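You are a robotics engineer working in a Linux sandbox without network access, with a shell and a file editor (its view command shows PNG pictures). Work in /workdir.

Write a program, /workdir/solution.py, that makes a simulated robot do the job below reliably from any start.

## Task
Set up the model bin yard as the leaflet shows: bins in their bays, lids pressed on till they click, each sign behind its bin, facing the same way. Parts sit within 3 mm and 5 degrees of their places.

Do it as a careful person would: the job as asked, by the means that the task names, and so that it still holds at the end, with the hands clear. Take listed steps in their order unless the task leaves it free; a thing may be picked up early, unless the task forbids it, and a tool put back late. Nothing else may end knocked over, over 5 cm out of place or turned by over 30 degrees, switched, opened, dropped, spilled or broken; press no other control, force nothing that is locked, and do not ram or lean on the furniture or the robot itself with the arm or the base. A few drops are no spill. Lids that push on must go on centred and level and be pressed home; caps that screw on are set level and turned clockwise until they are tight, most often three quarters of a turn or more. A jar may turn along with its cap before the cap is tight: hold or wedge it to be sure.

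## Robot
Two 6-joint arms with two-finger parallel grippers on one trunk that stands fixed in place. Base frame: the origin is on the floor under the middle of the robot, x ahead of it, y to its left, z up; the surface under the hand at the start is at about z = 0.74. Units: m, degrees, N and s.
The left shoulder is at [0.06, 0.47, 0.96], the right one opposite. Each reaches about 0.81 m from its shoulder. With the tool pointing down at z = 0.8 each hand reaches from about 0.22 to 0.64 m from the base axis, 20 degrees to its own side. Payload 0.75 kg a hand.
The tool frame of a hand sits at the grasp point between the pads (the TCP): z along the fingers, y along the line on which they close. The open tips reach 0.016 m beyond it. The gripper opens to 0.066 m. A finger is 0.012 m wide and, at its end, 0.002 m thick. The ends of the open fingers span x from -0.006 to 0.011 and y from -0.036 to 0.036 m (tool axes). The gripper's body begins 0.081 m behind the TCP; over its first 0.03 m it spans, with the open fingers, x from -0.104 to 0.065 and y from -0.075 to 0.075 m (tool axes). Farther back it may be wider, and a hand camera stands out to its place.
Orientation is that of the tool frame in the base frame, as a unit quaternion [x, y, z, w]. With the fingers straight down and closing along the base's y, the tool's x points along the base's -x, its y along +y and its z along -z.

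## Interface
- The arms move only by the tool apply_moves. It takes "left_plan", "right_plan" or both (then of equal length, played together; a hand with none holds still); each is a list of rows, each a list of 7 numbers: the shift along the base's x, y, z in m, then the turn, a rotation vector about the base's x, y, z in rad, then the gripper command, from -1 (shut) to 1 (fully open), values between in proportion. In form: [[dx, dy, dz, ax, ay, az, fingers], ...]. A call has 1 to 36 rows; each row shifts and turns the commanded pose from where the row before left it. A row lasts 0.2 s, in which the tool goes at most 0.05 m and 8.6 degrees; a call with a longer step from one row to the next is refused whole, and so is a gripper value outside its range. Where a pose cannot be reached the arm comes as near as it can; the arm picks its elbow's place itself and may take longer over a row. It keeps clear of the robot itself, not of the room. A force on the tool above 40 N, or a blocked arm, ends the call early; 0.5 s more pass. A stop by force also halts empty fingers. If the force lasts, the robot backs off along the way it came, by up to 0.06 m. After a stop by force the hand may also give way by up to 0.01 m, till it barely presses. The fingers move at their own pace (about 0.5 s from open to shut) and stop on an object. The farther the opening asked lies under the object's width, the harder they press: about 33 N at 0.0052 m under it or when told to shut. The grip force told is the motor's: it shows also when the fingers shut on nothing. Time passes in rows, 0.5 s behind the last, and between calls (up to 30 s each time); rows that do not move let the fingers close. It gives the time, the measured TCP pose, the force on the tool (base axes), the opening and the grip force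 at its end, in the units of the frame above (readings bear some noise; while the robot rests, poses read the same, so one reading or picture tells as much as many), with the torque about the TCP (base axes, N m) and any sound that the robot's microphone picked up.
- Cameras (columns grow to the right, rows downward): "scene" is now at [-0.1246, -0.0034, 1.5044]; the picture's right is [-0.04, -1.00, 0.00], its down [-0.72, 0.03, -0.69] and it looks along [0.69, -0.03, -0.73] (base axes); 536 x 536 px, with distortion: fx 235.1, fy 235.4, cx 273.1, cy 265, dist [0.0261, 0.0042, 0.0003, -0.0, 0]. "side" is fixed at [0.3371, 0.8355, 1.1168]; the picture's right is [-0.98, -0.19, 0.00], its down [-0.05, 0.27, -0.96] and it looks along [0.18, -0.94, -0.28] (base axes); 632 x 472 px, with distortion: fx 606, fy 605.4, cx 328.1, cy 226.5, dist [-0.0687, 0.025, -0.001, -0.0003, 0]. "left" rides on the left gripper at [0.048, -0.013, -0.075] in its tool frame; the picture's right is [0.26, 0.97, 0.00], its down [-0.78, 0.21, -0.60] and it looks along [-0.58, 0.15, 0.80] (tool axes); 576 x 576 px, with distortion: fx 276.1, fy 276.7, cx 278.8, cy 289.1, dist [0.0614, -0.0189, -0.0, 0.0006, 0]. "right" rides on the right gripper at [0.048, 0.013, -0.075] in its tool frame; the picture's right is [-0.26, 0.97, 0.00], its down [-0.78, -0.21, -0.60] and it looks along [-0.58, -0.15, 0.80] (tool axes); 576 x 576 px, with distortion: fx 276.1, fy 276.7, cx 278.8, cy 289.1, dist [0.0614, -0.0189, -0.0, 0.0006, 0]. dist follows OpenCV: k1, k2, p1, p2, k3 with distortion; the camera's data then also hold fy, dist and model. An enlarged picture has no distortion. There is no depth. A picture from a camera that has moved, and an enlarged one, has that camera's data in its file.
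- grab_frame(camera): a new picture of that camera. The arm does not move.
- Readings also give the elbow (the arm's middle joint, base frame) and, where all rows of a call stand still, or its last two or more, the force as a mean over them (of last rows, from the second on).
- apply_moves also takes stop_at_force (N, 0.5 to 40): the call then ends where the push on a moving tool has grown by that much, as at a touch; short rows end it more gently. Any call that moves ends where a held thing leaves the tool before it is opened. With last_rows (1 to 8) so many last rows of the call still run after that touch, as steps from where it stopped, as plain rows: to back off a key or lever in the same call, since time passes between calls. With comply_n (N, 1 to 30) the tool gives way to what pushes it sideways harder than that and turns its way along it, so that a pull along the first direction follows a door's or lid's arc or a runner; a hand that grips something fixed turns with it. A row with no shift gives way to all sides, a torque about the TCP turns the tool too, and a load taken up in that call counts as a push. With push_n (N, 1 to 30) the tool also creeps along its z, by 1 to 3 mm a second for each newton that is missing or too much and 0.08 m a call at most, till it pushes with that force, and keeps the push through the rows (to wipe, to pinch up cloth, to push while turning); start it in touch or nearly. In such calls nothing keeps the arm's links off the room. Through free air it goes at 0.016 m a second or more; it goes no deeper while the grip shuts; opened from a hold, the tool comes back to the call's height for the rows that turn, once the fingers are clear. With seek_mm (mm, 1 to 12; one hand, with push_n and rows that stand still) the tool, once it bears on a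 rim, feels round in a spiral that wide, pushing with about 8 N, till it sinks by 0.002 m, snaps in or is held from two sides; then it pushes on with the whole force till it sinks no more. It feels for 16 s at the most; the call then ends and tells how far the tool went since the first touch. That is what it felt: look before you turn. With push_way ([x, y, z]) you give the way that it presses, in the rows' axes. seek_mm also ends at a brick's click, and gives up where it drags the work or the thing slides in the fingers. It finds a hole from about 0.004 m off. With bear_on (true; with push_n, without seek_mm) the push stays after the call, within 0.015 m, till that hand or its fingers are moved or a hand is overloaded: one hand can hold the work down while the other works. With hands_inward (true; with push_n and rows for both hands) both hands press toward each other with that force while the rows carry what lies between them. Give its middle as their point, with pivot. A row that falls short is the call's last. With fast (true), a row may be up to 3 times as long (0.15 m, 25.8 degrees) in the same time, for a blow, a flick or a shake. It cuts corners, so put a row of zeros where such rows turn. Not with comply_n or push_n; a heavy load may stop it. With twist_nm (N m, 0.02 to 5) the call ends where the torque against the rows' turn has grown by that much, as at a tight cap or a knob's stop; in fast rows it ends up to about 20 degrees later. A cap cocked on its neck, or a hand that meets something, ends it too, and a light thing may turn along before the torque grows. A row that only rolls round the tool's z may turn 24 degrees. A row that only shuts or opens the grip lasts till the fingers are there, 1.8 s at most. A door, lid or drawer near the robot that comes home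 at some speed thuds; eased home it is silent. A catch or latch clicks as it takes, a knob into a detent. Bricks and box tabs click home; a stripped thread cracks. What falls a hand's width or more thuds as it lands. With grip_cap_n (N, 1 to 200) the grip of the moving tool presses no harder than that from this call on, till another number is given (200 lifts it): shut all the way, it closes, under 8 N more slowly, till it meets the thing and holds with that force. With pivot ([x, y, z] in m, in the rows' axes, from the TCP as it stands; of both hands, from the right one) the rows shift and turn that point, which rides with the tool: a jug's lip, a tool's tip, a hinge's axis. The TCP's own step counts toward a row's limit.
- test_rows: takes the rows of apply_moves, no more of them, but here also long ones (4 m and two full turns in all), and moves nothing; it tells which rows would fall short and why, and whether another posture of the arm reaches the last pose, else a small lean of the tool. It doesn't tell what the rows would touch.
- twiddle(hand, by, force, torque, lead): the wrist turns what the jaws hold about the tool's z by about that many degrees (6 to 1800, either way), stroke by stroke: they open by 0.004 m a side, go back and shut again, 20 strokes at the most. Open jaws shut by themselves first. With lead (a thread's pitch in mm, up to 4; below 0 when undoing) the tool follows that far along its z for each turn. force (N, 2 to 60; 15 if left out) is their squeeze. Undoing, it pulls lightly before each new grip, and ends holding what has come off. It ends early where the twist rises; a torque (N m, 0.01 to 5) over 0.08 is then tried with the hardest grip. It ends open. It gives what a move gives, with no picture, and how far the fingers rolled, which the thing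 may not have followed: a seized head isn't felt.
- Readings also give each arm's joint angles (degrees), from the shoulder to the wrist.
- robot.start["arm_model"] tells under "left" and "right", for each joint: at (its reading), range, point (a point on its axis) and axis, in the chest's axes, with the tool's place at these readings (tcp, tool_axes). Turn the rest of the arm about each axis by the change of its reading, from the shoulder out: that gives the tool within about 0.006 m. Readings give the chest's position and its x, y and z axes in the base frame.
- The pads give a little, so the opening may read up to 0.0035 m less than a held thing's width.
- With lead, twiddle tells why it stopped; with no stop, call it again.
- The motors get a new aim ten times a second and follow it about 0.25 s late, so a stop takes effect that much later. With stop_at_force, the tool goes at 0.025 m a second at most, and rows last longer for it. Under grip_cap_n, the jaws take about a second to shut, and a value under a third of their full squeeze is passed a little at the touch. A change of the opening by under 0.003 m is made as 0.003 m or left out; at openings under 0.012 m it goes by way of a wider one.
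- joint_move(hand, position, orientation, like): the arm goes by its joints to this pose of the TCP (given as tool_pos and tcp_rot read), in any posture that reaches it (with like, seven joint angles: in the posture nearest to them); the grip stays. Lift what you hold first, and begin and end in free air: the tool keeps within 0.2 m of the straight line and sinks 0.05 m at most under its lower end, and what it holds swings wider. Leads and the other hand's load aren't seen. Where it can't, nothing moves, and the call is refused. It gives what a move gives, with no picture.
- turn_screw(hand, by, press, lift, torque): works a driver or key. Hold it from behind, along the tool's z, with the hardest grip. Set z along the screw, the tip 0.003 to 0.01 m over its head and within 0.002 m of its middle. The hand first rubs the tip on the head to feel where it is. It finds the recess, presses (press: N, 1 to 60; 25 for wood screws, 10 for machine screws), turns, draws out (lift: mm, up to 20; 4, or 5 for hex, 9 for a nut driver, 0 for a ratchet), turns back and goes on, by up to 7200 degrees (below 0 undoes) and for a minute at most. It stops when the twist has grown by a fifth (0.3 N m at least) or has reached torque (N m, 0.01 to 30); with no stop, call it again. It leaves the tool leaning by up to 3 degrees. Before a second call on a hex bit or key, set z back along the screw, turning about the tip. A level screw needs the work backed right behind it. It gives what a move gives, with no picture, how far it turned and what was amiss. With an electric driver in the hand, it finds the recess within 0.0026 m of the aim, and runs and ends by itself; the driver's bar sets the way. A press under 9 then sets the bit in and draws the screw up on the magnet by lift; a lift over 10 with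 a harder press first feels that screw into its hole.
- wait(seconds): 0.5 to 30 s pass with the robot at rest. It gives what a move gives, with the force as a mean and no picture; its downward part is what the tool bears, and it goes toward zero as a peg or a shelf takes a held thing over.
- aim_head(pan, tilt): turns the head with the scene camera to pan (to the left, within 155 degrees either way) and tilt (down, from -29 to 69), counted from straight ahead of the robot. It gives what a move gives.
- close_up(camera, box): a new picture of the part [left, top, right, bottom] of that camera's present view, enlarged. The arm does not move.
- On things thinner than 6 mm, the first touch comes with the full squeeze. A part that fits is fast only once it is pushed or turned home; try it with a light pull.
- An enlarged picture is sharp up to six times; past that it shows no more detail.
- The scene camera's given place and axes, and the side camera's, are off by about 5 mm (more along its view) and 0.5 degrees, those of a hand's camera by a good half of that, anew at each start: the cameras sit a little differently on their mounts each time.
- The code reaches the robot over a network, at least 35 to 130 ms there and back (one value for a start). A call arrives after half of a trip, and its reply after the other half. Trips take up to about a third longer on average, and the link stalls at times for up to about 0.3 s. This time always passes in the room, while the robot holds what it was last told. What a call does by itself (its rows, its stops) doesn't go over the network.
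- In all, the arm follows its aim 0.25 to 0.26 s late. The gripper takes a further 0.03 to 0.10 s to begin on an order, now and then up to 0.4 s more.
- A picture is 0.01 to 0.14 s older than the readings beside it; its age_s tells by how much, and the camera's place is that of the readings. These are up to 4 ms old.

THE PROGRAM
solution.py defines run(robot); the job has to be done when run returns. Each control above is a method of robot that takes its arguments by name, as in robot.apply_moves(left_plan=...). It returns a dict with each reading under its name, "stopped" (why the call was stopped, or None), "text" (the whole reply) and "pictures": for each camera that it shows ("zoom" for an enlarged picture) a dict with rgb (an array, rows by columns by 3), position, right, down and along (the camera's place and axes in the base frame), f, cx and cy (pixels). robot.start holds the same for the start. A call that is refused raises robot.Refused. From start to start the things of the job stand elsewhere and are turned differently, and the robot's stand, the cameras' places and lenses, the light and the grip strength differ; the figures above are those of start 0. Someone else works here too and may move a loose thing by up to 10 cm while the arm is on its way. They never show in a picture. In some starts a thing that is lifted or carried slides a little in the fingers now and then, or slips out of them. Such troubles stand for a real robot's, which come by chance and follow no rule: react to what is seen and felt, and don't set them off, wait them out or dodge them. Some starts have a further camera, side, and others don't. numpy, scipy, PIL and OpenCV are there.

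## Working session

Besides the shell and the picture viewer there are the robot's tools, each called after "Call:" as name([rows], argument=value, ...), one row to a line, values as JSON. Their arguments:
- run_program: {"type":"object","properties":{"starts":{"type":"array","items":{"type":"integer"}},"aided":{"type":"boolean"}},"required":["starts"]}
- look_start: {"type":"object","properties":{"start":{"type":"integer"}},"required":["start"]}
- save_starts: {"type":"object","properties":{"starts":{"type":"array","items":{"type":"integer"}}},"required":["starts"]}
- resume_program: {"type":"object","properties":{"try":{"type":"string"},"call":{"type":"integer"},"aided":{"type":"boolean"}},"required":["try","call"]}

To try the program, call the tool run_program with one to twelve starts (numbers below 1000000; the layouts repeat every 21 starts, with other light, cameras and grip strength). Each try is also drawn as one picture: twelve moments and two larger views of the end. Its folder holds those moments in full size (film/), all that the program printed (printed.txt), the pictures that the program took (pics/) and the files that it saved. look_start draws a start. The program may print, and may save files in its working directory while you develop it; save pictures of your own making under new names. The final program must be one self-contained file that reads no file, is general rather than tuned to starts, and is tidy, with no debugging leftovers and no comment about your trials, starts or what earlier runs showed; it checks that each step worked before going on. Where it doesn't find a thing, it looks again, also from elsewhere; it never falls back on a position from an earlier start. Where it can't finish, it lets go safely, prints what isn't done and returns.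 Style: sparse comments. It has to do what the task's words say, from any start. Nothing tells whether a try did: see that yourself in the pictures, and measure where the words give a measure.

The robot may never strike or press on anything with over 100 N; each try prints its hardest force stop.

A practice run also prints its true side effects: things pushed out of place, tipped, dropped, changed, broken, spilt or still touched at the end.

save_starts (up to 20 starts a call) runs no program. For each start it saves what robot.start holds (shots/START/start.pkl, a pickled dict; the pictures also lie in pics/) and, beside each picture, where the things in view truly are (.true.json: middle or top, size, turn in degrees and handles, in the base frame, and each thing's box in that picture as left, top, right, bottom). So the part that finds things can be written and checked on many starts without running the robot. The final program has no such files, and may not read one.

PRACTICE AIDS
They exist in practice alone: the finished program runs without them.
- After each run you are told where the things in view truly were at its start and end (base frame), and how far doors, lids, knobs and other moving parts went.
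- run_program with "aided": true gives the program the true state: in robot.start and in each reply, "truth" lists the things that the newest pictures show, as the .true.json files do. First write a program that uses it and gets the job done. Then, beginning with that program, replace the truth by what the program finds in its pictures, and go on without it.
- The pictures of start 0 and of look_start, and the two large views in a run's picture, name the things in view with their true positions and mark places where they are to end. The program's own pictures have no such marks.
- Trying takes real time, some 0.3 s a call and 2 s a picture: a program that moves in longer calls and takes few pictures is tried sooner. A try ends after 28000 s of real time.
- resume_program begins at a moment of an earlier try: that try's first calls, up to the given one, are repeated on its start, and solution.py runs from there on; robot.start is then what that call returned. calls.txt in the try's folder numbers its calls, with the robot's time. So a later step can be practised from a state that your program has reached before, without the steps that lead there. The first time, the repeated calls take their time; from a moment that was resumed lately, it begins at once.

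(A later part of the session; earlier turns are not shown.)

```bash
cd /workdir && cat src/h_plan.py src/i_job.py
```

```text
# ---------------------------------------------------------------- planning

def clearance(tool, width, points, load=None, floor=TABLE):
    """Least distance of the hand, and of a load given as shape and pose in the hand, from the points and the floor."""
    bodies = [(HAND_BODY, tool), *fingers_at(tool, width)] + ([(load[0], tool @ load[1])] if load else [])
    return min(min(shape.distance(at(inv(T), points)), at(T, shape.V)[:, 2].min() - floor) for shape, T in bodies)


def backed(tool, distance):
    return tool @ pose((0, 0, -distance))


def hold_at(point, heading, tilt, lean, depth=0.0):
    """The tool's pose with the pads on the point and the fingertips so far past it."""
    R = tool_turn(heading * DEG, tilt * DEG, lean * DEG)
    return pose(np.array(point) * MM - R @ (FINGERTIP - UP * depth * MM), R)


class Grasp:
    """A way to hold a thing, in the thing's own frame; closing, the fingers square it to themselves."""

    def __init__(self, point, heading, tilt, lean, depth, width, opening, cost, lift=0.0):
        self.T = hold_at(point, heading, tilt, lean, depth)
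        self.in_hand = inv(hold_at(point, heading, tilt, 0, depth))
        self.width, self.opening, self.cost, self.lift = width * MM, opening * MM, cost, lift


def grasps(kind):
    tilts = range(-40, 41, 5)
    if kind == 'base':
        wall = [Grasp((x, WALL_Y, 23 + abs(tilt) / 15 + abs(lean) / 3), heading, tilt, lean, 0, 28, 46,
                      abs(x) / 30 + abs(tilt) / 15 + abs(lean) / 2 + 2 * (x * np.cos(heading * DEG) > 60), 0.045)
                for x in (-160, -140, -100, -60, -20, 20, 60, 100, 140, 160) for heading in (0, 180)
                for tilt in (-35, -20, 0, 15, 30, 40) for lean in (0, -8, 8, -16, 16)]
        ribs = [Grasp((x, -25 + tilt * heading / 450, 11 + abs(tilt) / 15), heading, tilt, 0, 0, 39, 58,
                      3 + abs(x) / 30 + abs(tilt) / 15, 0.02)
                for x in (-82, 0, 82) for heading in (90, -90) for tilt in (-30, -15, 0, 15, 30, 40)]
        return wall + ribs
    # the steep tilts serve to right what has fallen over
    steep = [-135, -120, -90, -60, -52, -45, 45, 52, 60, 90, 120, 135]
    if kind == 'bin':
        across = [Grasp((0, 0, 57 - max(0, abs(tilt) - 35) / 8), heading, tilt, lean, 6, 47, 66, abs(tilt - 10) / 8 + abs(lean) / 1.5)
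                  for heading in (90, -90) for tilt in [*tilts, *steep] for lean in (0, -4, 4, -8, 8, -12, 12, -16, 16)]
        return across + [Grasp((0, 0, 42), heading, tilt, 0, 6, 48, 66, 12 + abs(tilt) / 8)
                         for heading in (0, 180) for tilt in steep if abs(tilt) > 50]
    if kind == 'lid':
        bar = [Grasp((0, 0, 17.5 + abs(tilt) / 20), heading, tilt, lean, 4, *((29, 44) if heading % 180 else (11, 28)),
                     abs(tilt) / 6 + abs(lean))
               for heading in (0, 90, 180, 270) for tilt in tilts for lean in (0, -6, 6)]
        return bar + [Grasp((0, 0, 9), heading, tilt, 0, 3, 53, 66, 20)
                      for heading in (0, 90, 180, 270) for tilt in [*steep, 180]]
    return [Grasp((0, 0, 107), heading, tilt, lean, 6 if abs(tilt) < 45 else 1, 45, 62,
                  abs(tilt - 15) / 6 + abs(lean) + 6 * (heading < 0))
            for heading in (90, -90) for tilt in [*tilts, *steep] for lean in (0, -5, 5)]


GRASPS = {kind: grasps(kind) for kind in ('base', 'bin', 'lid', 'sign')}


def floor_space(plan, bodies):
    """For each pixel of the plan view, the distance to what stands on the table besides these bodies."""
    _, s, v = cv2.split(plan.hsv)
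    taken = ((s > 0.25) | (v < 0.4 * plan.white)).astype(np.uint8)
    own = np.zeros_like(taken)
    for shape, T in bodies:
        cv2.fillConvexPoly(own, cv2.convexHull(plan.project(at(T, shape.V))[0].astype(np.int32)), 1)
    taken[cv2.dilate(own, np.ones((15, 15))) > 0] = 0
    taken = cv2.morphologyEx(taken, cv2.MORPH_OPEN, np.ones((7, 7)))
    return cv2.distanceTransform(1 - taken, cv2.DIST_L2, 5) * MM


def space_at(space, xy):
    cells = np.clip(np.round((FIELD[1] - xy) / MM).astype(int), 0, np.array(space.shape) - 1)
    return space[cells[..., 0], cells[..., 1]]


def slide_route(space, start, goal, farthest):
    """Poses on which the base slides from start to goal, well clear of other things."""
    axes = [goal[0, 3] + np.arange(-6, 40) * 0.01, goal[1, 3] + np.arange(-45, 46) * 0.01, yaw_of(goal) + np.arange(72) * 5 * DEG]
    axes[1] = axes[1][np.abs(axes[1]) < 0.3]
    places = np.stack(np.meshgrid(axes[0], axes[1], indexing='ij'), -1)
    corners = ring(336, 144, 0) * MM
    rim = np.vstack([np.linspace(a, b, int(norm(b - a) / 0.012)) for a, b in zip(corners, np.roll(corners, 1, 0))])
    room = []
    for yaw in axes[2]:
        xy = places[:, :, None] + (rim @ rz(yaw).T)[:, :2]
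        room.append(np.minimum(space_at(space, xy), farthest - xy[..., 0]).min(-1))
    toll = 1 + 60 * np.exp(-np.maximum(np.stack(room, -1), -0.02) / 0.008)
    ids = np.arange(toll.size).reshape(toll.shape)
    links = []
    for step in list(itertools.product((-1, 0, 1), repeat=3))[:13]:
        inner = np.s_[1:-1, 1:-1]
        a, b = ids[inner].ravel(), np.roll(ids, step, (0, 1, 2))[inner].ravel()
        links.append((norm(np.array(step) * [1, 1, 1.3]) * (toll.flat[a] + toll.flat[b]), a, b))
    cost, a, b = map(np.concatenate, zip(*links))

    def cell(T):
        return ids[np.abs(axes[0] - T[0, 3]).argmin(), np.abs(axes[1] - T[1, 3]).argmin(), np.abs(wrap(axes[2] - yaw_of(T))).argmin()]

    onward = dijkstra(coo_matrix((cost, (a, b)), (ids.size, ids.size)), False, cell(goal), True)[1]
    chain = [cell(start)]
    while onward[chain[-1]] >= 0:
        chain.append(onward[chain[-1]])
    route = np.array([axis[k] for axis, k in zip(axes, np.unravel_index(chain, ids.shape))]).T
    route = np.vstack([[*start[:2, 3], yaw_of(start)], route[1:-1], [*goal[:2, 3], yaw_of(goal)]])
    route[:, 2] = np.unwrap(route[:, 2])
    for _ in range(3):
        route[1:-1] = (route[:-2] + route[1:-1] + route[2:]) / 3
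    return [flat(x, y, TABLE, yaw) for x, y, yaw in route]


def skids(grasp, route):
    """How far the far side of the base may stray by each pose of the route, as it turns between the fingers."""
    lever = -at(grasp.T, FINGERTIP) * [1, 1, 0]
    way = lever / norm(lever)
    far = way / np.abs(way[:2] / [0.168, 0.072]).max()
    total = [0.0]
    for A, B in zip(route, route[1:]):
        step = at(inv(A) @ B, far) - far
        aside = abs(np.cross(way, step)[2]) + 0.5 * max(0, way @ step)
        twist = abs(gap(A, B)[5]) * max(0, 0.045 - grasp.lift) * 1.5
        total.append(total[-1] + twist + max(0, aside - norm(step) * 0.062 / norm(lever)))
    return np.array(total)


def pick_slide(arms, route, riders, points):
    """The arm and grasp that take the base farthest along the route, and how many poses far."""
    options = []
    for arm, grasp in itertools.product(arms, GRASPS['base']):
        if arm.margin(backed(route[0] @ grasp.T, 0.04)) < 2 * DEG:
            continue
        count, roll = 0, arm.joints(route[0] @ grasp.T)[5]
        for T, skid in zip(route, skids(grasp, route)):
            q = arm.joints(T @ grasp.T)
            if arm.leeway(q) < 2.5 * DEG or abs(q[5] - roll) > 1 or skid > 0.02:
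                break
            count, roll = count + 1, q[5]
        options.append((count + 8 * (count == len(route)) - grasp.cost, count, arm, grasp))
    best = None
    for merit, count, arm, grasp in sorted(options, key=lambda option: -option[0]):
        if best and merit < best[0]:
            break
        start = route[0] @ grasp.T
        if count < 2 or min(clearance(backed(start, d), grasp.opening, np.vstack([points, at(route[0], riders)]))
                            for d in (0, 0.03)) < 5 * MM:
            continue
        clear = next((k for k in range(1, count) if clearance(route[k] @ grasp.T, grasp.opening, points) < 0.009), count)
        merit = clear + 8 * (clear == len(route)) - grasp.cost
        if clear > 1 and (not best or merit > best[0]):
            best = merit, clear, arm, grasp
    if not best:
        raise Trouble('no hand can get at the base')
    return best[2], best[3], best[1]


def reach_for(arm, tool, rise):
    """The joints' leeway in degrees around a pose in which the hand takes or leaves a part."""
    if tool[2, 2] > -np.cos(62 * DEG):
        return -1
    return min(arm.margin(T) for T in (tool, backed(tool, 0.05), shifted(tool, UP * rise))) / DEG


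def pick_grasp(arm, part, goals, points):
    """Merit, grasp and goal of the best way for the arm to take the part to one of the goals."""
    options = []
    for grasp in GRASPS[part.kind]:
        here = reach_for(arm, part.T @ grasp.T, 0.03)
        for goal in goals if here > 1.5 else ():
            there = reach_for(arm, goal @ inv(grasp.in_hand), 0.045)
            if there > 3:
                options.append((min(here, 6) + min(there, 12) / 2 - grasp.cost - norm(gap(part.T, goal)[3:]), grasp, goal))
    best, rooms = (-np.inf, None, None), {}
    for merit, grasp, goal in sorted(options, key=lambda option: -option[0]):
        if merit + 12 < best[0]:
            break
        if grasp not in rooms:
            tool, floor = part.T @ grasp.T, min(part.foot(), BOARD)
            rooms[grasp] = min(clearance(T, grasp.opening, points, floor=floor)
                               for T in (tool, backed(tool, 0.025), backed(tool, 0.05), shifted(tool, UP * 0.03)))
        if rooms[grasp] > 0.5 * MM:
            room = min(rooms[grasp], clearance(goal @ inv(grasp.in_hand), grasp.width + 0.01, points)) / MM
            merit += min(room, 12) - 4 * max(0, 4 - room)
            if room > 0.5 and merit > best[0]:
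                best = merit, grasp, goal
    return best


def pick_flight(arm, goal, points):
    """Postures that bring the hand to the goal, as low as is safe."""
    load = (arm.held.shape, arm.in_hand) if arm.held else None

    def room(T):
        return clearance(T, arm.width, points, load, TABLE + 0.02)

    ends = [(T[:3, 3], room(T)) for T in (arm.tool, goal)]
    best = (-np.inf, None)
    for height in (0, 0.87, 0.91, 0.95, 0.99, 1.03, 1.07):
        if height and height < min(arm.tool[2, 3], goal[2, 3]):
            continue
        via = [arm.raised(T, height) for T in (arm.tool, goal) if T[2, 3] < height]
        postures = arm.swing(via + [goal])
        spare = min(room(T) - min(0.028, *(near - 2 * MM + 0.3 * norm(T[:3, 3] - p) for p, near in ends))
                    for T in map(arm.true, postures))
        best = max(best, (spare, postures), key=lambda item: item[0])
        if spare > 0:
            break
    return best[1]


def viewpoints(arm, target, height):
    """Reachable poses at that height in which the hand's camera faces the target, the most natural first."""
    toward = np.arctan2(*(target - arm.shoulder)[1::-1])
    found = []
    for swing, tilt in ((0, 0), (-55, 15), (55, 10), (0, -20), (0, 20), (-25, 20), (25, 20), (0, 35)):
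        heading = toward + swing * DEG
        away = (height + 0.075 - target[2]) * np.tan((tilt + 28) * DEG) - 0.05
        T = pose((*(target - rz(heading)[:, 0] * away)[:2], height), tool_turn(heading, tilt * DEG))
        if arm.margin(T) > 4 * DEG:
            found.append(T)
    return found


# ---------------------------------------------------------------- the job

# where the base has to stand for an arm to work on it
STATIONS = {'left': flat(0.325, 0.15, TABLE, -90 * DEG), 'right': flat(0.325, -0.15, TABLE, -90 * DEG)}


class Job:
    def __init__(self, robot):
        self.robot = robot
        self.arms = [Arm(robot, side) for side in STATIONS]
        self.sight = Sight(robot, self.arms)
        self.base, self.parts = self.sight.base, self.sight.parts
        self.known = []

    def part(self, kind, colour):
        return next(part for part in self.parts if (part.kind, part.colour) == (kind, colour))

    def fly(self, arm, goal):
        if not arm.follow(pick_flight(arm, goal, self.sight.points(arm.held))):
            raise Trouble(f'the {arm.side} arm was stopped on its way')

    def park(self, *arms):
        for arm in arms:
            if norm(gap(arm.tool, arm.rest)[:3]) > 0.03:
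                self.fly(arm, arm.rest)

    def use(self, arm):
        self.park(*(other for other in self.arms if other is not arm))

    def study_base(self, arm, looks):
        """Looks at the base from several sides."""
        self.use(arm)
        good = 0
        for T in viewpoints(arm, self.base.centre(), 0.93):
            self.fly(arm, T)
            good += self.sight.see_base(arm, self.sight.look(arm), 25 if good else 50) is not None
            if good == looks:
                break
        if not good:
            raise Trouble('the base is not where it was')
        if good > 1 and arm not in self.known:
            self.known.append(arm)

    def nearest(self, point):
        return min(self.arms, key=lambda arm: norm(arm.shoulder - point))

    def survey(self):
        self.park(*self.arms)
        self.sight.find_base()
        if not self.known:
            self.study_base(self.nearest(self.base.centre()), 3)
            self.sight.mend_scene_camera()
        self.sight.find_parts()

    def bring_base(self, station):
        """Slides the base over the table to the station."""
        sight, base = self.sight, self.base
        space = floor_space(sight.plan, sight.bodies(*(part for part in self.parts if not part.home)))
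        for _ in range(9):
            off = gap(base.T, station)
            trace('base off', off / UNITS)
            if norm(off[:2]) < 0.025 and abs(off[5]) < 8 * DEG:
                return
            riders = [part for part in self.parts if part.home]
            route = slide_route(space, base.T, station, max(0.6, at(base.T, base.shape.V)[:, 0].max() + 0.015))
            aboard = at(inv(base.T), sight.points(base, *(part for part in self.parts if not part.home)))
            arm, grasp, count = pick_slide(self.arms, route, aboard, sight.points(base, *riders))
            trace('slide', arm.side, at(grasp.T, FINGERTIP) / MM, grasp.T[:3, 2], count, len(route))
            self.use(arm)
            if arm not in self.known:
                self.study_base(arm, 3)
            self.slide_base(arm, grasp, route[:count])
            self.study_base(arm if viewpoints(arm, base.centre(), 0.93) else self.nearest(base.centre()), 1)
        raise Trouble('the base does not come to its station')

    def slide_base(self, arm, grasp, route):
        sight, base = self.sight, self.base
        arm.grip(grasp.opening)
        self.fly(arm, backed(base.T @ grasp.T, 0.04))
        sight.see_base(arm, sight.look(arm))
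        arm.settle(backed(base.T @ grasp.T, 0.025), 2 * MM)
        arm.settle(base.T @ grasp.T, 2 * MM)
        self.seize(arm, base, grasp)
        tip, lift = at(grasp.T, FINGERTIP), grasp.lift
        arm.brace()

        def hold(T, lag, lift):
            # with part of its weight taken off the table, the base follows the hand
            tool = T @ about(tip, np.r_[0, 0, 0, UP * lag]) @ grasp.T
            return shifted(tool, UP * lift * norm((tool[:3, 3] - arm.shoulder)[:2]) ** 2)

        try:
            arm.bear([hold(base.T, 0, lift)], 0.005)
            for stretch in np.array_split(route[1:], (len(route) + 3) // 5) + [route[-1:]]:
                off = gap(base.T @ grasp.T, arm.tool)
                lift -= 4 * max(0, off[2] - 3 * MM)
                goals = [hold(T, off[5], lift) for T in stretch]
                if min(map(arm.margin, goals)) < -DEG or abs(off[5]) > 18 * DEG:
                    break
                free = arm.bear(goals)
                if not sight.track_base(arm) or not free:
                    break
            arm.bear([hold(base.T, gap(base.T @ grasp.T, arm.tool)[5] / 2, 0)], 0.005)
        except Trouble as trouble:
            trace(trouble)
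        self.let_go(arm, grasp.opening)
        sight.forget_base()

    def seize(self, arm, thing, grasp):
        arm.grip(0, grip_cap_n=100)
        trace('grip', thing.name, arm.width, (gap(arm.tool, thing.T @ grasp.T) / UNITS).round(1))
        if abs(arm.width - grasp.width) > 4.5 * MM:
            self.let_go(arm, grasp.opening)
            raise Trouble(f'the fingers missed the {thing.name}')
        arm.held, arm.held_width, arm.in_hand = thing, arm.width, inv(arm.tool) @ thing.T

    def let_go(self, arm, opening):
        arm.release(opening)
        arm.travel([backed(arm.tool, 0.05)])

    def approach(self, arm, part, grasp):
        """Hovers before the part and looks at it; False if it lies otherwise than the grasp was planned for."""
        sight, planned = self.sight, part.T
        if abs(arm.width - grasp.opening) > 2 * MM:
            arm.grip(grasp.opening)
        for reach in (40, 0, 0):
            self.fly(arm, backed(part.T @ grasp.T, 0.05))
            view = sight.look(arm)
            if not sight.see(arm, view, part, spread(6, 3, 0.7, 4), reach) and not sight.see(arm, view, part, spread(12, 8, 8, 10), 70):
                part.T = None
                raise Trouble(f'the {part.name} is not where it was')
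            change = gap(planned, part.T)
            if norm(change[:3]) > 0.018 or norm(change[3:]) > 10 * DEG or arm.margin(part.T @ grasp.T) < 0:
                return False
            off = gap(arm.tool, backed(part.T @ grasp.T, 0.05))
            if norm(off[:3]) < 9 * MM and norm(off[3:]) < 5 * DEG:
                break
        return True

    def clasp(self, arm, part, grasp):
        arm.travel([backed(part.T @ grasp.T, 0.035)])
        arm.travel([part.T @ grasp.T], 0.012)
        arm.settle(part.T @ grasp.T, 1.5 * MM, 2)
        self.seize(arm, part, grasp)
        arm.in_hand[1, 3] -= at(inv(arm.tool), part.centre())[1]

    def lift(self, arm):
        arm.travel([shifted(arm.tool, UP * 0.033)], 0.011)
        self.sight.see_held(arm, self.sight.look(arm), spread(2, 2, 4, 3))

    def aim(self, arm, prior):
        """Looks at the base and at the held part; gives the base's pose as seen."""
        sight = self.sight
        view = sight.look(arm)
        base = sight.see_base(arm, view)
        if base is None and (base := sight.see_base(arm, view, 50)) is None:
            raise Trouble('the base is not where it was')
        sight.see_held(arm, view, prior)
        return base

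    def line_up(self, arm, part):
        """Brings the held part just over its place, and gives that place."""
        goal = part.place(self.aim(arm, spread(2, 2, 3, 2)))
        for _ in range(4):
            above = shifted(goal, UP * (DEPTHS[part.kind] + 0.005)) @ inv(arm.in_hand)
            if arm.margin(above) < 0:
                raise Trouble(f'the place of the {part.name} is out of reach')
            arm.settle(above, 0.7 * MM, 2)
            goal = part.place(self.aim(arm, spread(1, 1, 1, 1)))
            off = gap(part.T, goal)
            trace('above', (off / UNITS).round(1))
            if norm(off[:2]) < 2.2 * MM and norm(off[3:]) < 1.5 * DEG:
                break
        return goal

    def lower(self, arm, goal, depth):
        """Lowers the held part into its place; False if it stays up on the rim."""
        heights = [depth - 0.003, *np.arange(depth - 0.011, 0.004, -0.008), 0]
        for height in heights:
            arm.nudge(shifted(goal, UP * height) @ inv(arm.in_hand))
            short = gap(goal, arm.tool @ arm.in_hand)[2] - height
            trace('down', round(height / MM), (gap(goal, arm.tool @ arm.in_hand) / UNITS).round(1), arm.force)
            if short > 4.5 * MM:
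                return False
        return short < 0.7 * depth

    def press(self, arm, lid):
        for newtons in (16, 22, 28):
            if 'snap' not in arm.heard:
                arm.push(newtons)
                trace('pressed', newtons, arm.heard, (gap(lid.place(self.base.T), arm.tool @ arm.in_hand) / UNITS).round(1), arm.force)
        lid.clicked = 'snap' in arm.heard

    def put(self, arm, part, goal):
        depth = DEPTHS[part.kind]
        self.fly(arm, shifted(goal, UP * (depth + 0.022)) @ inv(arm.in_hand))
        for _ in range(4):
            goal = self.line_up(arm, part)
            arm.heard = ''
            if not self.lower(arm, goal, depth):
                arm.push(7, seek_mm=3)
                trace('sought', (gap(goal, arm.tool @ arm.in_hand) / UNITS).round(1), arm.force)
            if part.kind == 'lid':
                if gap(goal, arm.tool @ arm.in_hand)[2] < 3 * MM:
                    self.press(arm, part)
                if part.clicked:
                    break
            else:
                base = self.aim(arm, spread(1.5, 1.5, 2, 1))
                trace('seen', (gap(part.place(base), part.T) / UNITS).round(1))
                if part.seated(base, 7 * DEG):
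                    break
            arm.travel([shifted(arm.tool, UP * (depth + 0.012 - gap(goal, arm.tool @ arm.in_hand)[2]))], 0.008)
        else:
            raise Trouble(f'the {part.name} does not go in')
        part.T = arm.tool @ arm.in_hand
        self.let_go(arm, arm.held_width + 0.012)
        view = self.sight.look(arm)
        self.sight.see_base(arm, view)
        if not self.sight.see(arm, view, part, spread(2, 2, 2, 2)):
            raise Trouble(f'the {part.name} is not seen in its place')
        self.judge(part)
        trace('PLACED', part.name, part.home, (gap(part.place(self.base.T), part.T) / UNITS).round(1))

    def judge(self, part):
        part.home = part.seated(self.base.T) and (part.clicked or part.kind != 'lid')
        if part.home:
            part.T = part.place(self.base.T)

    def worker(self, todo):
        """The arm to go on with; the base is brought to it."""
        def effort(arm):
            off = gap(self.base.T, STATIONS[arm.side])
            ready = norm(off[:2]) < 0.035 and abs(off[5]) < 12 * DEG
            return min(norm(part.centre() - arm.shoulder) for part in todo) - 0.14 * ready, ready

        arm = min(self.arms, key=effort)
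        if not effort(arm)[1]:
            self.bring_base(STATIONS[arm.side])
            self.study_base(arm, 3)
        return arm

    def step(self, todo):
        """Takes one of the parts a step nearer to its place."""
        arm = self.worker(todo)
        self.use(arm)
        plans = [(*pick_grasp(arm, part, part.places(self.base.T), self.sight.points(part)), part) for part in todo]
        merit, grasp, goal, part = max(plans, key=lambda plan: plan[0])
        if not grasp:
            raise Trouble(f'the {part.name} cannot be taken')
        trace('TAKE', part.name, round(merit), grasp.T[:3, 2], grasp.width)
        if self.approach(arm, part, grasp):
            self.clasp(arm, part, grasp)
            self.lift(arm)
            self.put(arm, part, goal)

    def missing(self):
        """The parts of the first step that isn't done."""
        left = [part for part in self.parts if not part.home]
        return [part for part in left if part.kind == left[0].kind]

    def recover(self):
        for arm in self.arms:
            if arm.held:
                raise SystemError('still holding')
            if arm.tool[2, 3] < 0.95:
                arm.release(max(arm.width, 0.03))
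                arm.travel([arm.raised(arm.tool, arm.tool[2, 3] + 0.05)])

    def work(self):
        for _ in range(4):
            try:
                self.recover()
                self.survey()
                while todo := self.missing():
                    seen = [part for part in todo if part.T is not None]
                    if not seen:
                        raise Trouble(f'the {todo[0].name} is not to be seen')
                    self.step(seen)
                break
            except Trouble as trouble:
                print(trouble)
                trace('TROUBLE', trouble)
        self.park(*self.arms)


def run(robot):
    Job(robot).work()
```

Call:
run_program(starts=[7,11,12], aided=true)

```text
start 7: the program ran to its end; ended at 238 s after 122 calls; force stops 0; side effects: none; picture: runs/018_start7/film.png
truly, at the start (base frame, m): bin yard base middle [0.501, -0.001, 0.76], turned 161.0 degrees; blue model bin middle [0.644, 0.337, 0.786], turned -165.0 degrees; apple core sign middle [0.69, -0.302, 0.815], turned -90.0 degrees; yellow model bin middle [0.537, 0.339, 0.786], turned -177.0 degrees; cracked cup sign middle [0.63, -0.402, 0.815], turned -90.0 degrees; red model bin middle [0.619, 0.236, 0.786], turned 173.0 degrees; light bulb sign middle [0.63, -0.302, 0.815], turned -90.0 degrees; green model bin middle [0.527, 0.222, 0.786], turned 80.0 degrees; bottle sign middle [0.69, -0.402, 0.815], turned -90.0 degrees; blue bin lid middle [0.487, -0.402, 0.76], turned -90.0 degrees; yellow bin lid middle [0.574, -0.402, 0.76], turned -90.0 degrees; red bin lid middle [0.489, -0.284, 0.76], turned -166.0 degrees; green bin lid middle [0.574, -0.302, 0.76], turned -90.0 degrees
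truly, at the end (base frame, m): bin yard base middle [0.311, 0.157, 0.76], turned -88.0 degrees; blue model bin middle [0.644, 0.337, 0.786], turned -165.0 degrees; apple core sign middle [0.69, -0.302, 0.815], turned -90.0 degrees; yellow model bin middle [0.564, 0.325, 0.786], turned -179.0 degrees; cracked cup sign middle [0.63, -0.402, 0.815], turned -90.0 degrees; red model bin middle [0.618, 0.238, 0.786], turned 174.0 degrees; light bulb sign middle [0.63, -0.302, 0.815], turned -90.0 degrees; green model bin middle [0.527, 0.222, 0.786], turned 80.0 degrees; bottle sign middle [0.69, -0.402, 0.815], turned -90.0 degrees; blue bin lid middle [0.487, -0.402, 0.76], turned -90.0 degrees; yellow bin lid middle [0.574, -0.402, 0.76], turned -90.0 degrees; red bin lid middle [0.489, -0.284, 0.76], turned -166.0 degrees; green bin lid middle [0.574, -0.302, 0.76], turned -90.0 degrees; green two-by-four brick middle [0.451, 0.7, 0.752], turned 91.0 degrees; blue two-by-two brick middle [0.511, 0.683, 0.752], turned -92.0 degrees; lid and sign board middle [0.585, -0.352, 0.755], turned -90.0 degrees
the fingers missed the red bin
the green bin is not where it was
the green bin is not where it was
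the green bin is not where it was

start 11: the program ran to its end; ended at 527 s after 424 calls; force stops 0; side effects: none; picture: runs/018_start11/film.png
truly, at the start (base frame, m): bin yard base middle [0.518, -0.029, 0.76], turned -21.0 degrees; blue model bin middle [0.628, 0.34, 0.786], turned -72.0 degrees; apple core sign middle [0.69, -0.302, 0.815], turned -90.0 degrees; yellow model bin middle [0.517, 0.317, 0.786], turned -160.0 degrees; cracked cup sign middle [0.63, -0.402, 0.815], turned -90.0 degrees; red model bin middle [0.642, 0.234, 0.786], turned 15.0 degrees; light bulb sign middle [0.63, -0.302, 0.815], turned -90.0 degrees; green model bin middle [0.539, 0.212, 0.786], turned -90.0 degrees; bottle sign middle [0.69, -0.402, 0.815], turned -90.0 degrees; blue bin lid middle [0.486, -0.402, 0.76], turned -90.0 degrees; yellow bin lid middle [0.573, -0.402, 0.76], turned -90.0 degrees; red bin lid middle [0.486, -0.302, 0.76], turned -90.0 degrees; green bin lid middle [0.571, -0.282, 0.76], turned 80.0 degrees; lid and sign board middle [0.585, -0.352, 0.755], turned -90.0 degrees; model bin board middle [0.58, 0.275, 0.744], turned -80.0 degrees; orange t-shirt middle [0.675, -0.616, 0.768], its own corners (two of the hem, then the upper outer ends) [[0.738, -0.634, 0.742], [0.709, -0.547, 0.742], [0.679, -0.52, 0.741], [0.719, -0.698, 0.741]], the middle of its top edge [0.575, -0.595, 0.742], 20% lying open
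truly, at the end (base frame, m): bin yard base middle [0.34, -0.141, 0.76], turned -92.0 degrees; blue model bin middle [0.33, -0.017, 0.787], turned -93.0 degrees; apple core sign middle [0.401, -0.019, 0.825], turned -92.0 degrees; yellow model bin middle [0.327, -0.1, 0.787], turned -92.0 degrees; cracked cup sign middle [0.399, -0.101, 0.825], turned -92.0 degrees; red model bin middle [0.324, -0.182, 0.787], turned -92.0 degrees; light bulb sign middle [0.397, -0.183, 0.825], turned -91.0 degrees; green model bin middle [0.322, -0.264, 0.787], turned -91.0 degrees; bottle sign middle [0.395, -0.265, 0.825], turned -91.0 degrees; blue bin lid middle [0.326, -0.017, 0.833], turned -92.0 degrees; yellow bin lid middle [0.323, -0.099, 0.833], turned -92.0 degrees; red bin lid middle [0.32, -0.182, 0.833], turned -91.0 degrees; green bin lid middle [0.318, -0.264, 0.833], turned 89.0 degrees; green two-by-four brick middle [0.451, 0.7, 0.752], turned 91.0 degrees; blue two-by-two brick middle [0.511, 0.683, 0.752], turned -92.0 degrees; lid and sign board middle [0.582, -0.353, 0.755], turned -90.0 degrees
the fingers missed the blue bin

start 12: the program ran to its end; ended at 543 s after 416 calls; force stops 0; side effects: none; picture: runs/018_start12/film.png
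truly, at the start (base frame, m): bin yard base middle [0.493, -0.067, 0.76], turned -163.0 degrees; blue model bin middle [0.665, 0.337, 0.786], turned -87.0 degrees; apple core sign middle [0.69, -0.302, 0.815], turned -90.0 degrees; yellow model bin middle [0.545, 0.369, 0.786], turned -179.0 degrees; cracked cup sign middle [0.63, -0.402, 0.815], turned -90.0 degrees; red model bin middle [0.635, 0.246, 0.786], turned -125.0 degrees; light bulb sign middle [0.63, -0.302, 0.815], turned -90.0 degrees; green model bin middle [0.546, 0.236, 0.786], turned -105.0 degrees; bottle sign middle [0.69, -0.402, 0.815], turned -90.0 degrees; blue bin lid middle [0.486, -0.402, 0.76], turned -90.0 degrees; yellow bin lid middle [0.573, -0.402, 0.76], turned -90.0 degrees; red bin lid middle [0.486, -0.302, 0.76], turned -90.0 degrees; green bin lid middle [0.573, -0.302, 0.76], turned -90.0 degrees; lid and sign board middle [0.585, -0.352, 0.755], turned -90.0 degrees; model bin board middle [0.601, 0.287, 0.744], turned -95.0 degrees; orange t-shirt middle [0.675, -0.616, 0.768], its own corners (two of the hem, then the upper outer ends) [[0.738, -0.634, 0.742], [0.709, -0.547, 0.742], [0.679, -0.52, 0.741], [0.719, -0.698, 0.741]], the middle of its top edge [0.575, -0.595, 0.742], 20% lying open
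truly, at the end (base frame, m): bin yard base middle [0.331, -0.145, 0.76], turned -91.0 degrees; blue model bin middle [0.317, -0.022, 0.787], turned -91.0 degrees; apple core sign middle [0.388, -0.023, 0.825], turned -91.0 degrees; yellow model bin middle [0.317, -0.104, 0.787], turned -91.0 degrees; cracked cup sign middle [0.389, -0.105, 0.825], turned -91.0 degrees; red model bin middle [0.315, -0.187, 0.787], turned -91.0 degrees; light bulb sign middle [0.388, -0.187, 0.825], turned -91.0 degrees; green model bin middle [0.314, -0.269, 0.787], turned -91.0 degrees; bottle sign middle [0.387, -0.269, 0.825], turned -91.0 degrees; blue bin lid middle [0.313, -0.022, 0.833], turned -91.0 degrees; yellow bin lid middle [0.313, -0.104, 0.833], turned -90.0 degrees; red bin lid middle [0.311, -0.187, 0.833], turned -90.0 degrees; green bin lid middle [0.31, -0.269, 0.833], turned -91.0 degrees; green two-by-four brick middle [0.451, 0.7, 0.752], turned 91.0 degrees; blue two-by-two brick middle [0.511, 0.683, 0.752], turned -92.0 degrees; black two-by-four building plate middle [0.583, 0.669, 0.745], turned -89.0 degrees
```

```bash
cd /workdir && cat runs/018_start7/trace.txt | cut -c1-220 | tail -70
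```

```text
[70 117s]     -> err[ 8.8 -3.4  0. ] yaw -0.4 tilt 0.0/0 [ 0.2 -0.1 -0.3 -1.8 -2.8  5.1]
[72 124s]   base left 0.99 729 [-0.3 -0.1  0.  -0.  -0.  -0. ]
[72 124s]     -> err[ 8.6 -3.4  0. ] yaw -0.4 tilt 0.0/0 [ 0.2 -0.1 -0.3 -1.8 -2.8  5.1]
[72 124s] TAKE red bin 24 [ 0.     0.174 -0.985] 0.047
[75 129s]    red bin 0.58 87 0.71 [ 7.8 -6.3  2.8  0.4  1.7 -0.4]
[75 129s]     -> err[11.6 -1.4  2.8] yaw 90.0 tilt 1.9/0
[75 129s] TAKE red bin 23 [ 0.     0.259 -0.966] 0.047
[77 131s]    red bin 0.6 95 0.65 [-0.7 -0.3 -0.1  0.4  0.6  0.3]
[77 131s]     -> err[10.8 -1.6  2.7] yaw 90.3 tilt 2.6/0
[82 137s] grip red bin 0.0559 [ 0.9 -1.3  2.  -0.1 -0.2  0.1]
[84 139s] TROUBLE the fingers missed the red bin
[91 144s] find base 0.95
[91 144s] check blue bin 0.86
[91 144s] check yellow bin 0.89
[91 144s] check red bin 0.55
[91 144s] check green bin 0.87
[91 144s] check blue lid 0.91
[91 144s] check yellow lid 0.9
[91 144s] check red lid 0.88
[91 144s] check green lid 0.94
[91 144s] check blue sign 0.78
[91 144s] check yellow sign 0.65
[91 144s] check red sign 0.81
[91 144s] check green sign 0.73
[91 144s] survey red bin 0.78 err[-0.7  2.1 -0.5] yaw 0.8 tilt 0.3/0
[91 144s] TAKE yellow bin 22 [ 0.     0.174 -0.985] 0.047
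[93 151s]    yellow bin 0.95 125 0.82 [ 19.4 -10.8   0.4  -0.3  -0.1  -1.7]
[93 151s]     -> err[ 0.8 -0.  -0.2] yaw 0.3 tilt 0.2/0
[93 151s] TAKE yellow bin 22 [ 0.    -0.174 -0.985] 0.047
[95 158s]    yellow bin 0.8 151 0.74 [17.7 -8.9 -0.3  0.1 -0.2 -1.5]
[95 158s]     -> err[ 9.5 -3.9 -0.5] yaw -0.2 tilt 0.2/0
[95 158s] TAKE green bin 21 [ 0.     0.174 -0.985] 0.047
[98 171s]    green bin 0.78 134 0.51 [ 8.8 -5.6 -0.2  0.2 -0.3 -0.7]
[98 171s]    green bin 0.8 137 0.51 [ 8.9 -5.6 -0.2  0.4 -0.4 -0.7]
[98 171s] TROUBLE the green bin is not where it was
[106 183s] find base 0.95
[106 183s] check blue bin 0.89
[106 183s] check yellow bin 0.64
[106 183s] check red bin 0.67
[106 183s] check blue lid 0.91
[106 183s] check yellow lid 0.9
[106 183s] check red lid 0.88
[106 183s] check green lid 0.94
[106 183s] check blue sign 0.78
[106 183s] check yellow sign 0.65
[106 183s] check red sign 0.81
[106 183s] check green sign 0.73
[106 183s] survey green bin 0.81 err[ 0.   0.8 -0.5] yaw -0.0 tilt 0.0/0
[106 183s] TAKE green bin 21 [ 0.     0.174 -0.985] 0.047
[109 199s]    green bin 0.76 157 0.51 [ 9.2 -5.8 -0.2 -0.1 -0.5 -0.7]
[109 199s]    green bin 0.77 159 0.51 [ 9.2 -5.8 -0.2 -0.1 -0.6 -0.7]
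[109 199s] TROUBLE the green bin is not where it was
[117 211s] find base 0.95
[117 211s] check blue bin 0.89
[117 211s] check yellow bin 0.64
[117 211s] check red bin 0.68
[117 211s] check blue lid 0.91
[117 211s] check yellow lid 0.9
[117 211s] check red lid 0.88
[117 211s] check green lid 0.94
[117 211s] check blue sign 0.78
[117 211s] check yellow sign 0.65
[117 211s] check red sign 0.81
[117 211s] check green sign 0.73
[117 211s] survey green bin 0.82 err[-0.1  0.8 -0.4] yaw 0.1 tilt 0.0/0
[117 211s] TAKE green bin 21 [ 0.     0.174 -0.985] 0.047
[120 227s]    green bin 0.77 160 0.51 [ 8.8 -5.8 -0.   0.  -0.4 -0.7]
[120 227s]    green bin 0.77 161 0.51 [ 8.9 -5.7  0.   0.1 -0.5 -0.7]
[120 227s] TROUBLE the green bin is not where it was
[122 238s] cpu 59
```

View /workdir/runs/018_start7/film.png

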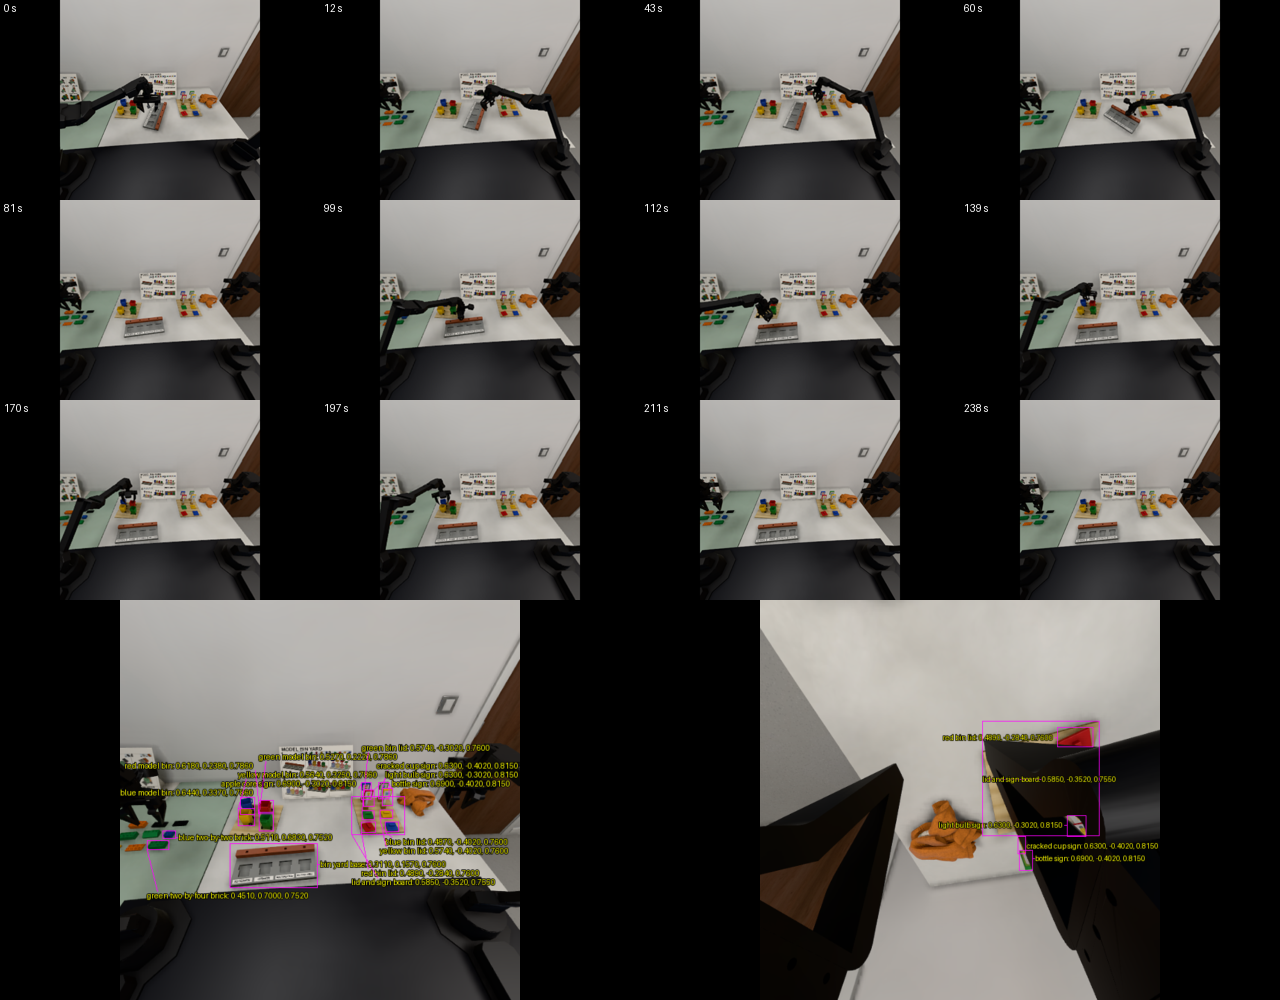

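```bash
cd /workdir && grep -E 'survey|mend|find base' runs/018_start7/trace.txt | head -16; grep -E 'survey|TROUBLE|grip .* bin' runs/018_start11/trace.txt | head -24; cat t/rep.py; cat t/survey.py; cat dbg.py
```

```text
[6 7s] find base 0.94
[12 21s] mend 0.9379014989293362 876 [ 5.018  7.722 -1.938  0.567  0.391 -0.817]
[12 21s] survey blue bin 0.81 err[-0.   2.3 -0.8] yaw 0.6 tilt 0.1/0
[12 21s] survey yellow bin 0.88 err[-0.4  1.8 -0.6] yaw 1.0 tilt 0.1/0
[12 21s] survey red bin 0.63 err[4.2 4.8 0.1] yaw 90.4 tilt 0.2/0
[12 21s] survey green bin 0.8 err[ 0.   0.8 -0.4] yaw -0.0 tilt 0.1/0
[12 21s] survey blue lid 0.89 err[2.8 0.3 0. ] yaw 0.4 tilt 0.2/0
[12 21s] survey yellow lid 0.89 err[ 2.9  0.9 -0. ] yaw 0.5 tilt 0.1/0
[12 21s] survey red lid 0.89 err[ 2.7  0.4 -0.1] yaw 0.8 tilt 0.1/0
[12 21s] survey green lid 0.86 err[ 2.2  0.8 -0.2] yaw 0.4 tilt 0.2/0
[12 21s] survey blue sign 0.74 err[ 6.7  0.5 -2.5] yaw 1.4 tilt 0.2/0
[12 21s] survey yellow sign 0.73 err[ 6.4 -0.2 -2. ] yaw -0.1 tilt 0.1/0
[12 21s] survey red sign 0.86 err[ 6.3  0.1 -2.4] yaw 1.2 tilt 0.1/0
[12 21s] survey green sign 0.81 err[ 6.7  0.1 -2.1] yaw 1.0 tilt 0.0/0
[91 144s] find base 0.95
[91 144s] survey red bin 0.78 err[-0.7  2.1 -0.5] yaw 0.8 tilt 0.3/0
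[12 16s] survey blue bin 0.74 err[ 2.5  8.5 -0.3] yaw 0.5 tilt 0.0/0
[12 16s] survey yellow bin 0.93 err[ 2.9  8.3 -0.4] yaw -0.1 tilt 0.1/0
[12 16s] survey red bin 0.64 err[ 2.5  8.5 -0.5] yaw -0.5 tilt 0.2/0
[12 16s] survey green bin 0.81 err[ 2.   8.1 -0.4] yaw 0.1 tilt 0.0/0
[12 16s] survey blue lid 0.9 err[ 2.   8.1 -0. ] yaw 0.0 tilt 0.2/0
[12 16s] survey yellow lid 0.86 err[1.9 8.3 0.1] yaw -0.3 tilt 0.1/0
[12 16s] survey red lid 0.85 err[ 2.2  7.9 -0.2] yaw 0.1 tilt 0.1/0
[12 16s] survey green lid 0.92 err[ 1.5  8.1 -0.1] yaw 0.1 tilt 0.2/0
[12 16s] survey blue sign 0.72 err[ 5.6  6.7 -2.5] yaw 0.7 tilt 0.2/0
[12 16s] survey yellow sign 0.71 err[ 4.4  6.6 -2.1] yaw -0.3 tilt 0.1/0
[12 16s] survey red sign 0.86 err[ 5.1  6.7 -2.5] yaw 0.8 tilt 0.2/0
[12 16s] survey green sign 0.79 err[ 4.7  6.5 -2.2] yaw 0.6 tilt 0.1/0
[55 85s] grip green bin 0.0465 [-2.2  0.3 -1.   0.1  0.4  0. ]
[75 107s] grip blue bin 0.0354 [-1.3  0.7 -0.5  0.3 -0.1 -0.1]
[77 109s] TROUBLE the fingers missed the blue bin
[84 114s] survey blue bin 0.79 err[ 2.1  8.1 -0.3] yaw 0.8 tilt 0.1/0
[93 128s] grip blue bin 0.0465 [-2.3  2.4 -2.2  0.3  0.6  0.2]
[116 152s] grip yellow bin 0.0462 [ 0.2  0.3  0.7  0.2 -0.  -0.2]
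[141 180s] grip red bin 0.0471 [-0.3  1.3 -3.3 -0.1 -0.2  0.1]
"""rep.py run used|new call call ...: replays and draws the state after these looks"""
import sys,devlog,glob,numpy as np,pickle
from dbg import draw,sheet
run,which=sys.argv[1:3]; want=set(map(int,sys.argv[3:]))
rp=devlog.Replay(run)
src=open(rp.dir+'/core_used.py' if which=='used' else '/workdir/core.py').read()
ns={'__name__':'core'}; exec(compile(src,'core_used.py','exec'),ns)
ims=[]; pend={}; state={}
class P:
    def __init__(s): s.start=rp.start; s.Refused=rp.Refused; s.truth={}; s.calls=[0]; s.t=0; devlog.Proxy.keep(s,rp.start)
    def __getattr__(s,name):
        def call(**k):
            if name!='close_up' and pend:
                sight,arm,view,i=pend.pop('v')
                state[i]=dict(view=view.__dict__|{'maps':{}},things={t.name:t.T for t in [sight.base]+sight.parts},tool=arm.tool,width=arm.width)
                ims.append(draw(view,ns['Edges'](view,sight.bodies(),ns['fingers_at'](arm.tool,arm.width)),scale=1.5))
            if want and rp.i>=max(want) and name!='close_up': raise devlog.End('done')
            r=getattr(rp,name)(**k); s.calls.append(0); devlog.Proxy.keep(s,r); return r
        return call
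p=P(); f=open('/tmp/trace.txt','w')
ns['trace']=lambda *a:print(f'[{rp.i}]',*a,file=f,flush=True); ns['miss']=lambda th:devlog.miss(p,th,ns)
look=ns['Sight'].look
def look2(s,arm):
    v=look(s,arm)
    if rp.i in want: pend['v']=(s,arm,v,rp.i)
    return v
ns['Sight'].look=look2
try: ns['run'](p)
except devlog.End as e: print(e)
if ims: sheet(ims,min(len(ims),2 if len(ims)<5 else 3),size=800 if len(ims)<5 else 640)
pickle.dump(state,open('/tmp/state.pkl','wb'))
from dbg import *
import devlog,time,core,sys
core.trace=lambda *a:None
def truth_of(rp):
    T={}
    for n,k,r in rp.calls:
        t=r.get('truth')
        if t:
            for x in (t['things'] if isinstance(t,dict) else t): T[x['name']]=x
    return T
NAMES={'base':'bin yard base',**{f'{c} bin':f'{c} model bin' for c in COLUMNS},**{f'{c} lid':f'{c} bin lid' for c in COLUMNS},
 'blue sign':'apple core sign','yellow sign':'cracked cup sign','red sign':'light bulb sign','green sign':'bottle sign'}
if __name__=='__main__':
  ims=[]
  for run in sys.argv[1:]:
    rp=devlog.Replay(run); T=truth_of(rp)
    arms=[Arm(rp,h) for h in('left','right')]; s=Sight(rp,arms)
    for a in arms: a.travel([a.rest],.045)
    t=time.time(); s.survey(); print(run,time.time()-t)
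    for th in [s.base]+s.parts:
        tr=T.get(NAMES[th.name])
        if th.T is None: print(th.name,'none'); continue
        if tr is None: continue
        c=at(th.T,(th.shape.V.min(0)+th.shape.V.max(0))/2)
        print(f'{th.name:12s}',((c-tr['centre'])*1e3).round(),round(np.degrees(wrap(yaw_of(th.T)-np.radians(tr['yaw'])))),round(likeness(s.plan,th,th.T,s.bodies(th)),2))
    ims.append(draw(s.plan,Edges(s.plan,s.bodies()))[50:,100:-100])
  sheet(ims,2,size=950)
import sys; sys.path.insert(0,'/workdir')
from core import *
import pickle,glob
np.set_printoptions(precision=3,suppress=True,linewidth=180)
def draw(view,E=None,reach=3,scale=1,crop=None,gain=1.):
    im=np.clip(view.rgb[...,::-1]*gain*220/view.white,0,255).astype(np.uint8)
    im=cv2.resize(im,None,fx=scale,fy=scale,interpolation=cv2.INTER_CUBIC)
    for e in ([] if E is None else E if isinstance(E,list) else [E]):
        if not e.count: continue
        d,w=e.match(view,reach)
        for uv,o,di,wi in zip(e.uv,e.out,d,w):
            p=tuple(((uv+.5)*scale*16-8).astype(int))
            c=(255,0,255) if wi==0 else (0,255,0) if abs(di)<1 else (255,255,0)
            if wi>0: cv2.line(im,p,tuple(((uv+o*di+.5)*scale*16-8).astype(int)),c,1,cv2.LINE_AA,4)
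            cv2.circle(im,p,int(14*scale**.5),c,-1,cv2.LINE_AA,4)
    return im
def sheet(ims,cols,out='/tmp/m.png',size=None):
    if size: ims=[cv2.resize(i,(size,int(size*i.shape[0]/i.shape[1])),interpolation=cv2.INTER_AREA) for i in ims]
    h=max(i.shape[0] for i in ims); w=max(i.shape[1] for i in ims); r=(len(ims)+cols-1)//cols
    W=np.zeros((h*r,w*cols,3),np.uint8)
    for k,i in enumerate(ims): W[k//cols*h:k//cols*h+i.shape[0],k%cols*w:k%cols*w+i.shape[1]]=i
    cv2.imwrite(out,W)
def log(run): return pickle.load(open(glob.glob(f'/workdir/runs/{run}*/log.pkl')[0],'rb'))
def tool_of(st,h): return pose(st[h+'_tool_pos'],Rotation.from_quat(st[h+'_tcp_rot']).as_matrix())
```

```bash
cd /workdir && sed -n '/\[69 /,/\[77 /p' runs/018_start11/trace.txt | cut -c1-200; grep -E '^\[(6[6-9]|7[0-9]) ' runs/018_start11/trace.txt | cut -c1-200;  ./py t/rep.py 018_start7 used 75 77 93 98
```

```text
[68 96s]   base left 0.94 553 [-0.1  0.2  1.   0.1  0.   0.1]
[68 96s]     -> err[4.8 6.6 0. ] yaw 1.2 tilt 0.0/0 [-0.2  0.4 -0.1  3.8  0.1  3.9]
[68 96s]    green bin 0.87 131 0.65 [-0.3  0.3 -1.1  0.2  0.2 -0.1]
[68 96s]     -> err[ 6.3  6.8 -0. ] yaw 1.5 tilt 0.6/0
[68 96s] PLACED green bin True [0. 0. 0. 0. 0. 0.]
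[68 96s] TAKE blue bin 24 [ 0.     0.174 -0.985] 0.047
[71 103s]    blue bin 0.78 119 0.73 [-0.6  3.3 -2.2 -0.1  0.3  0.4]
[71 103s]     -> err[15.8 12.8 -2.5] yaw 1.9 tilt 0.4/0
[75 107s] grip blue bin 0.0354 [-1.3  0.7 -0.5  0.3 -0.1 -0.1]
[77 109s] TROUBLE the fingers missed the blue bin
the fingers missed the red bin
the green bin is not where it was
done
```

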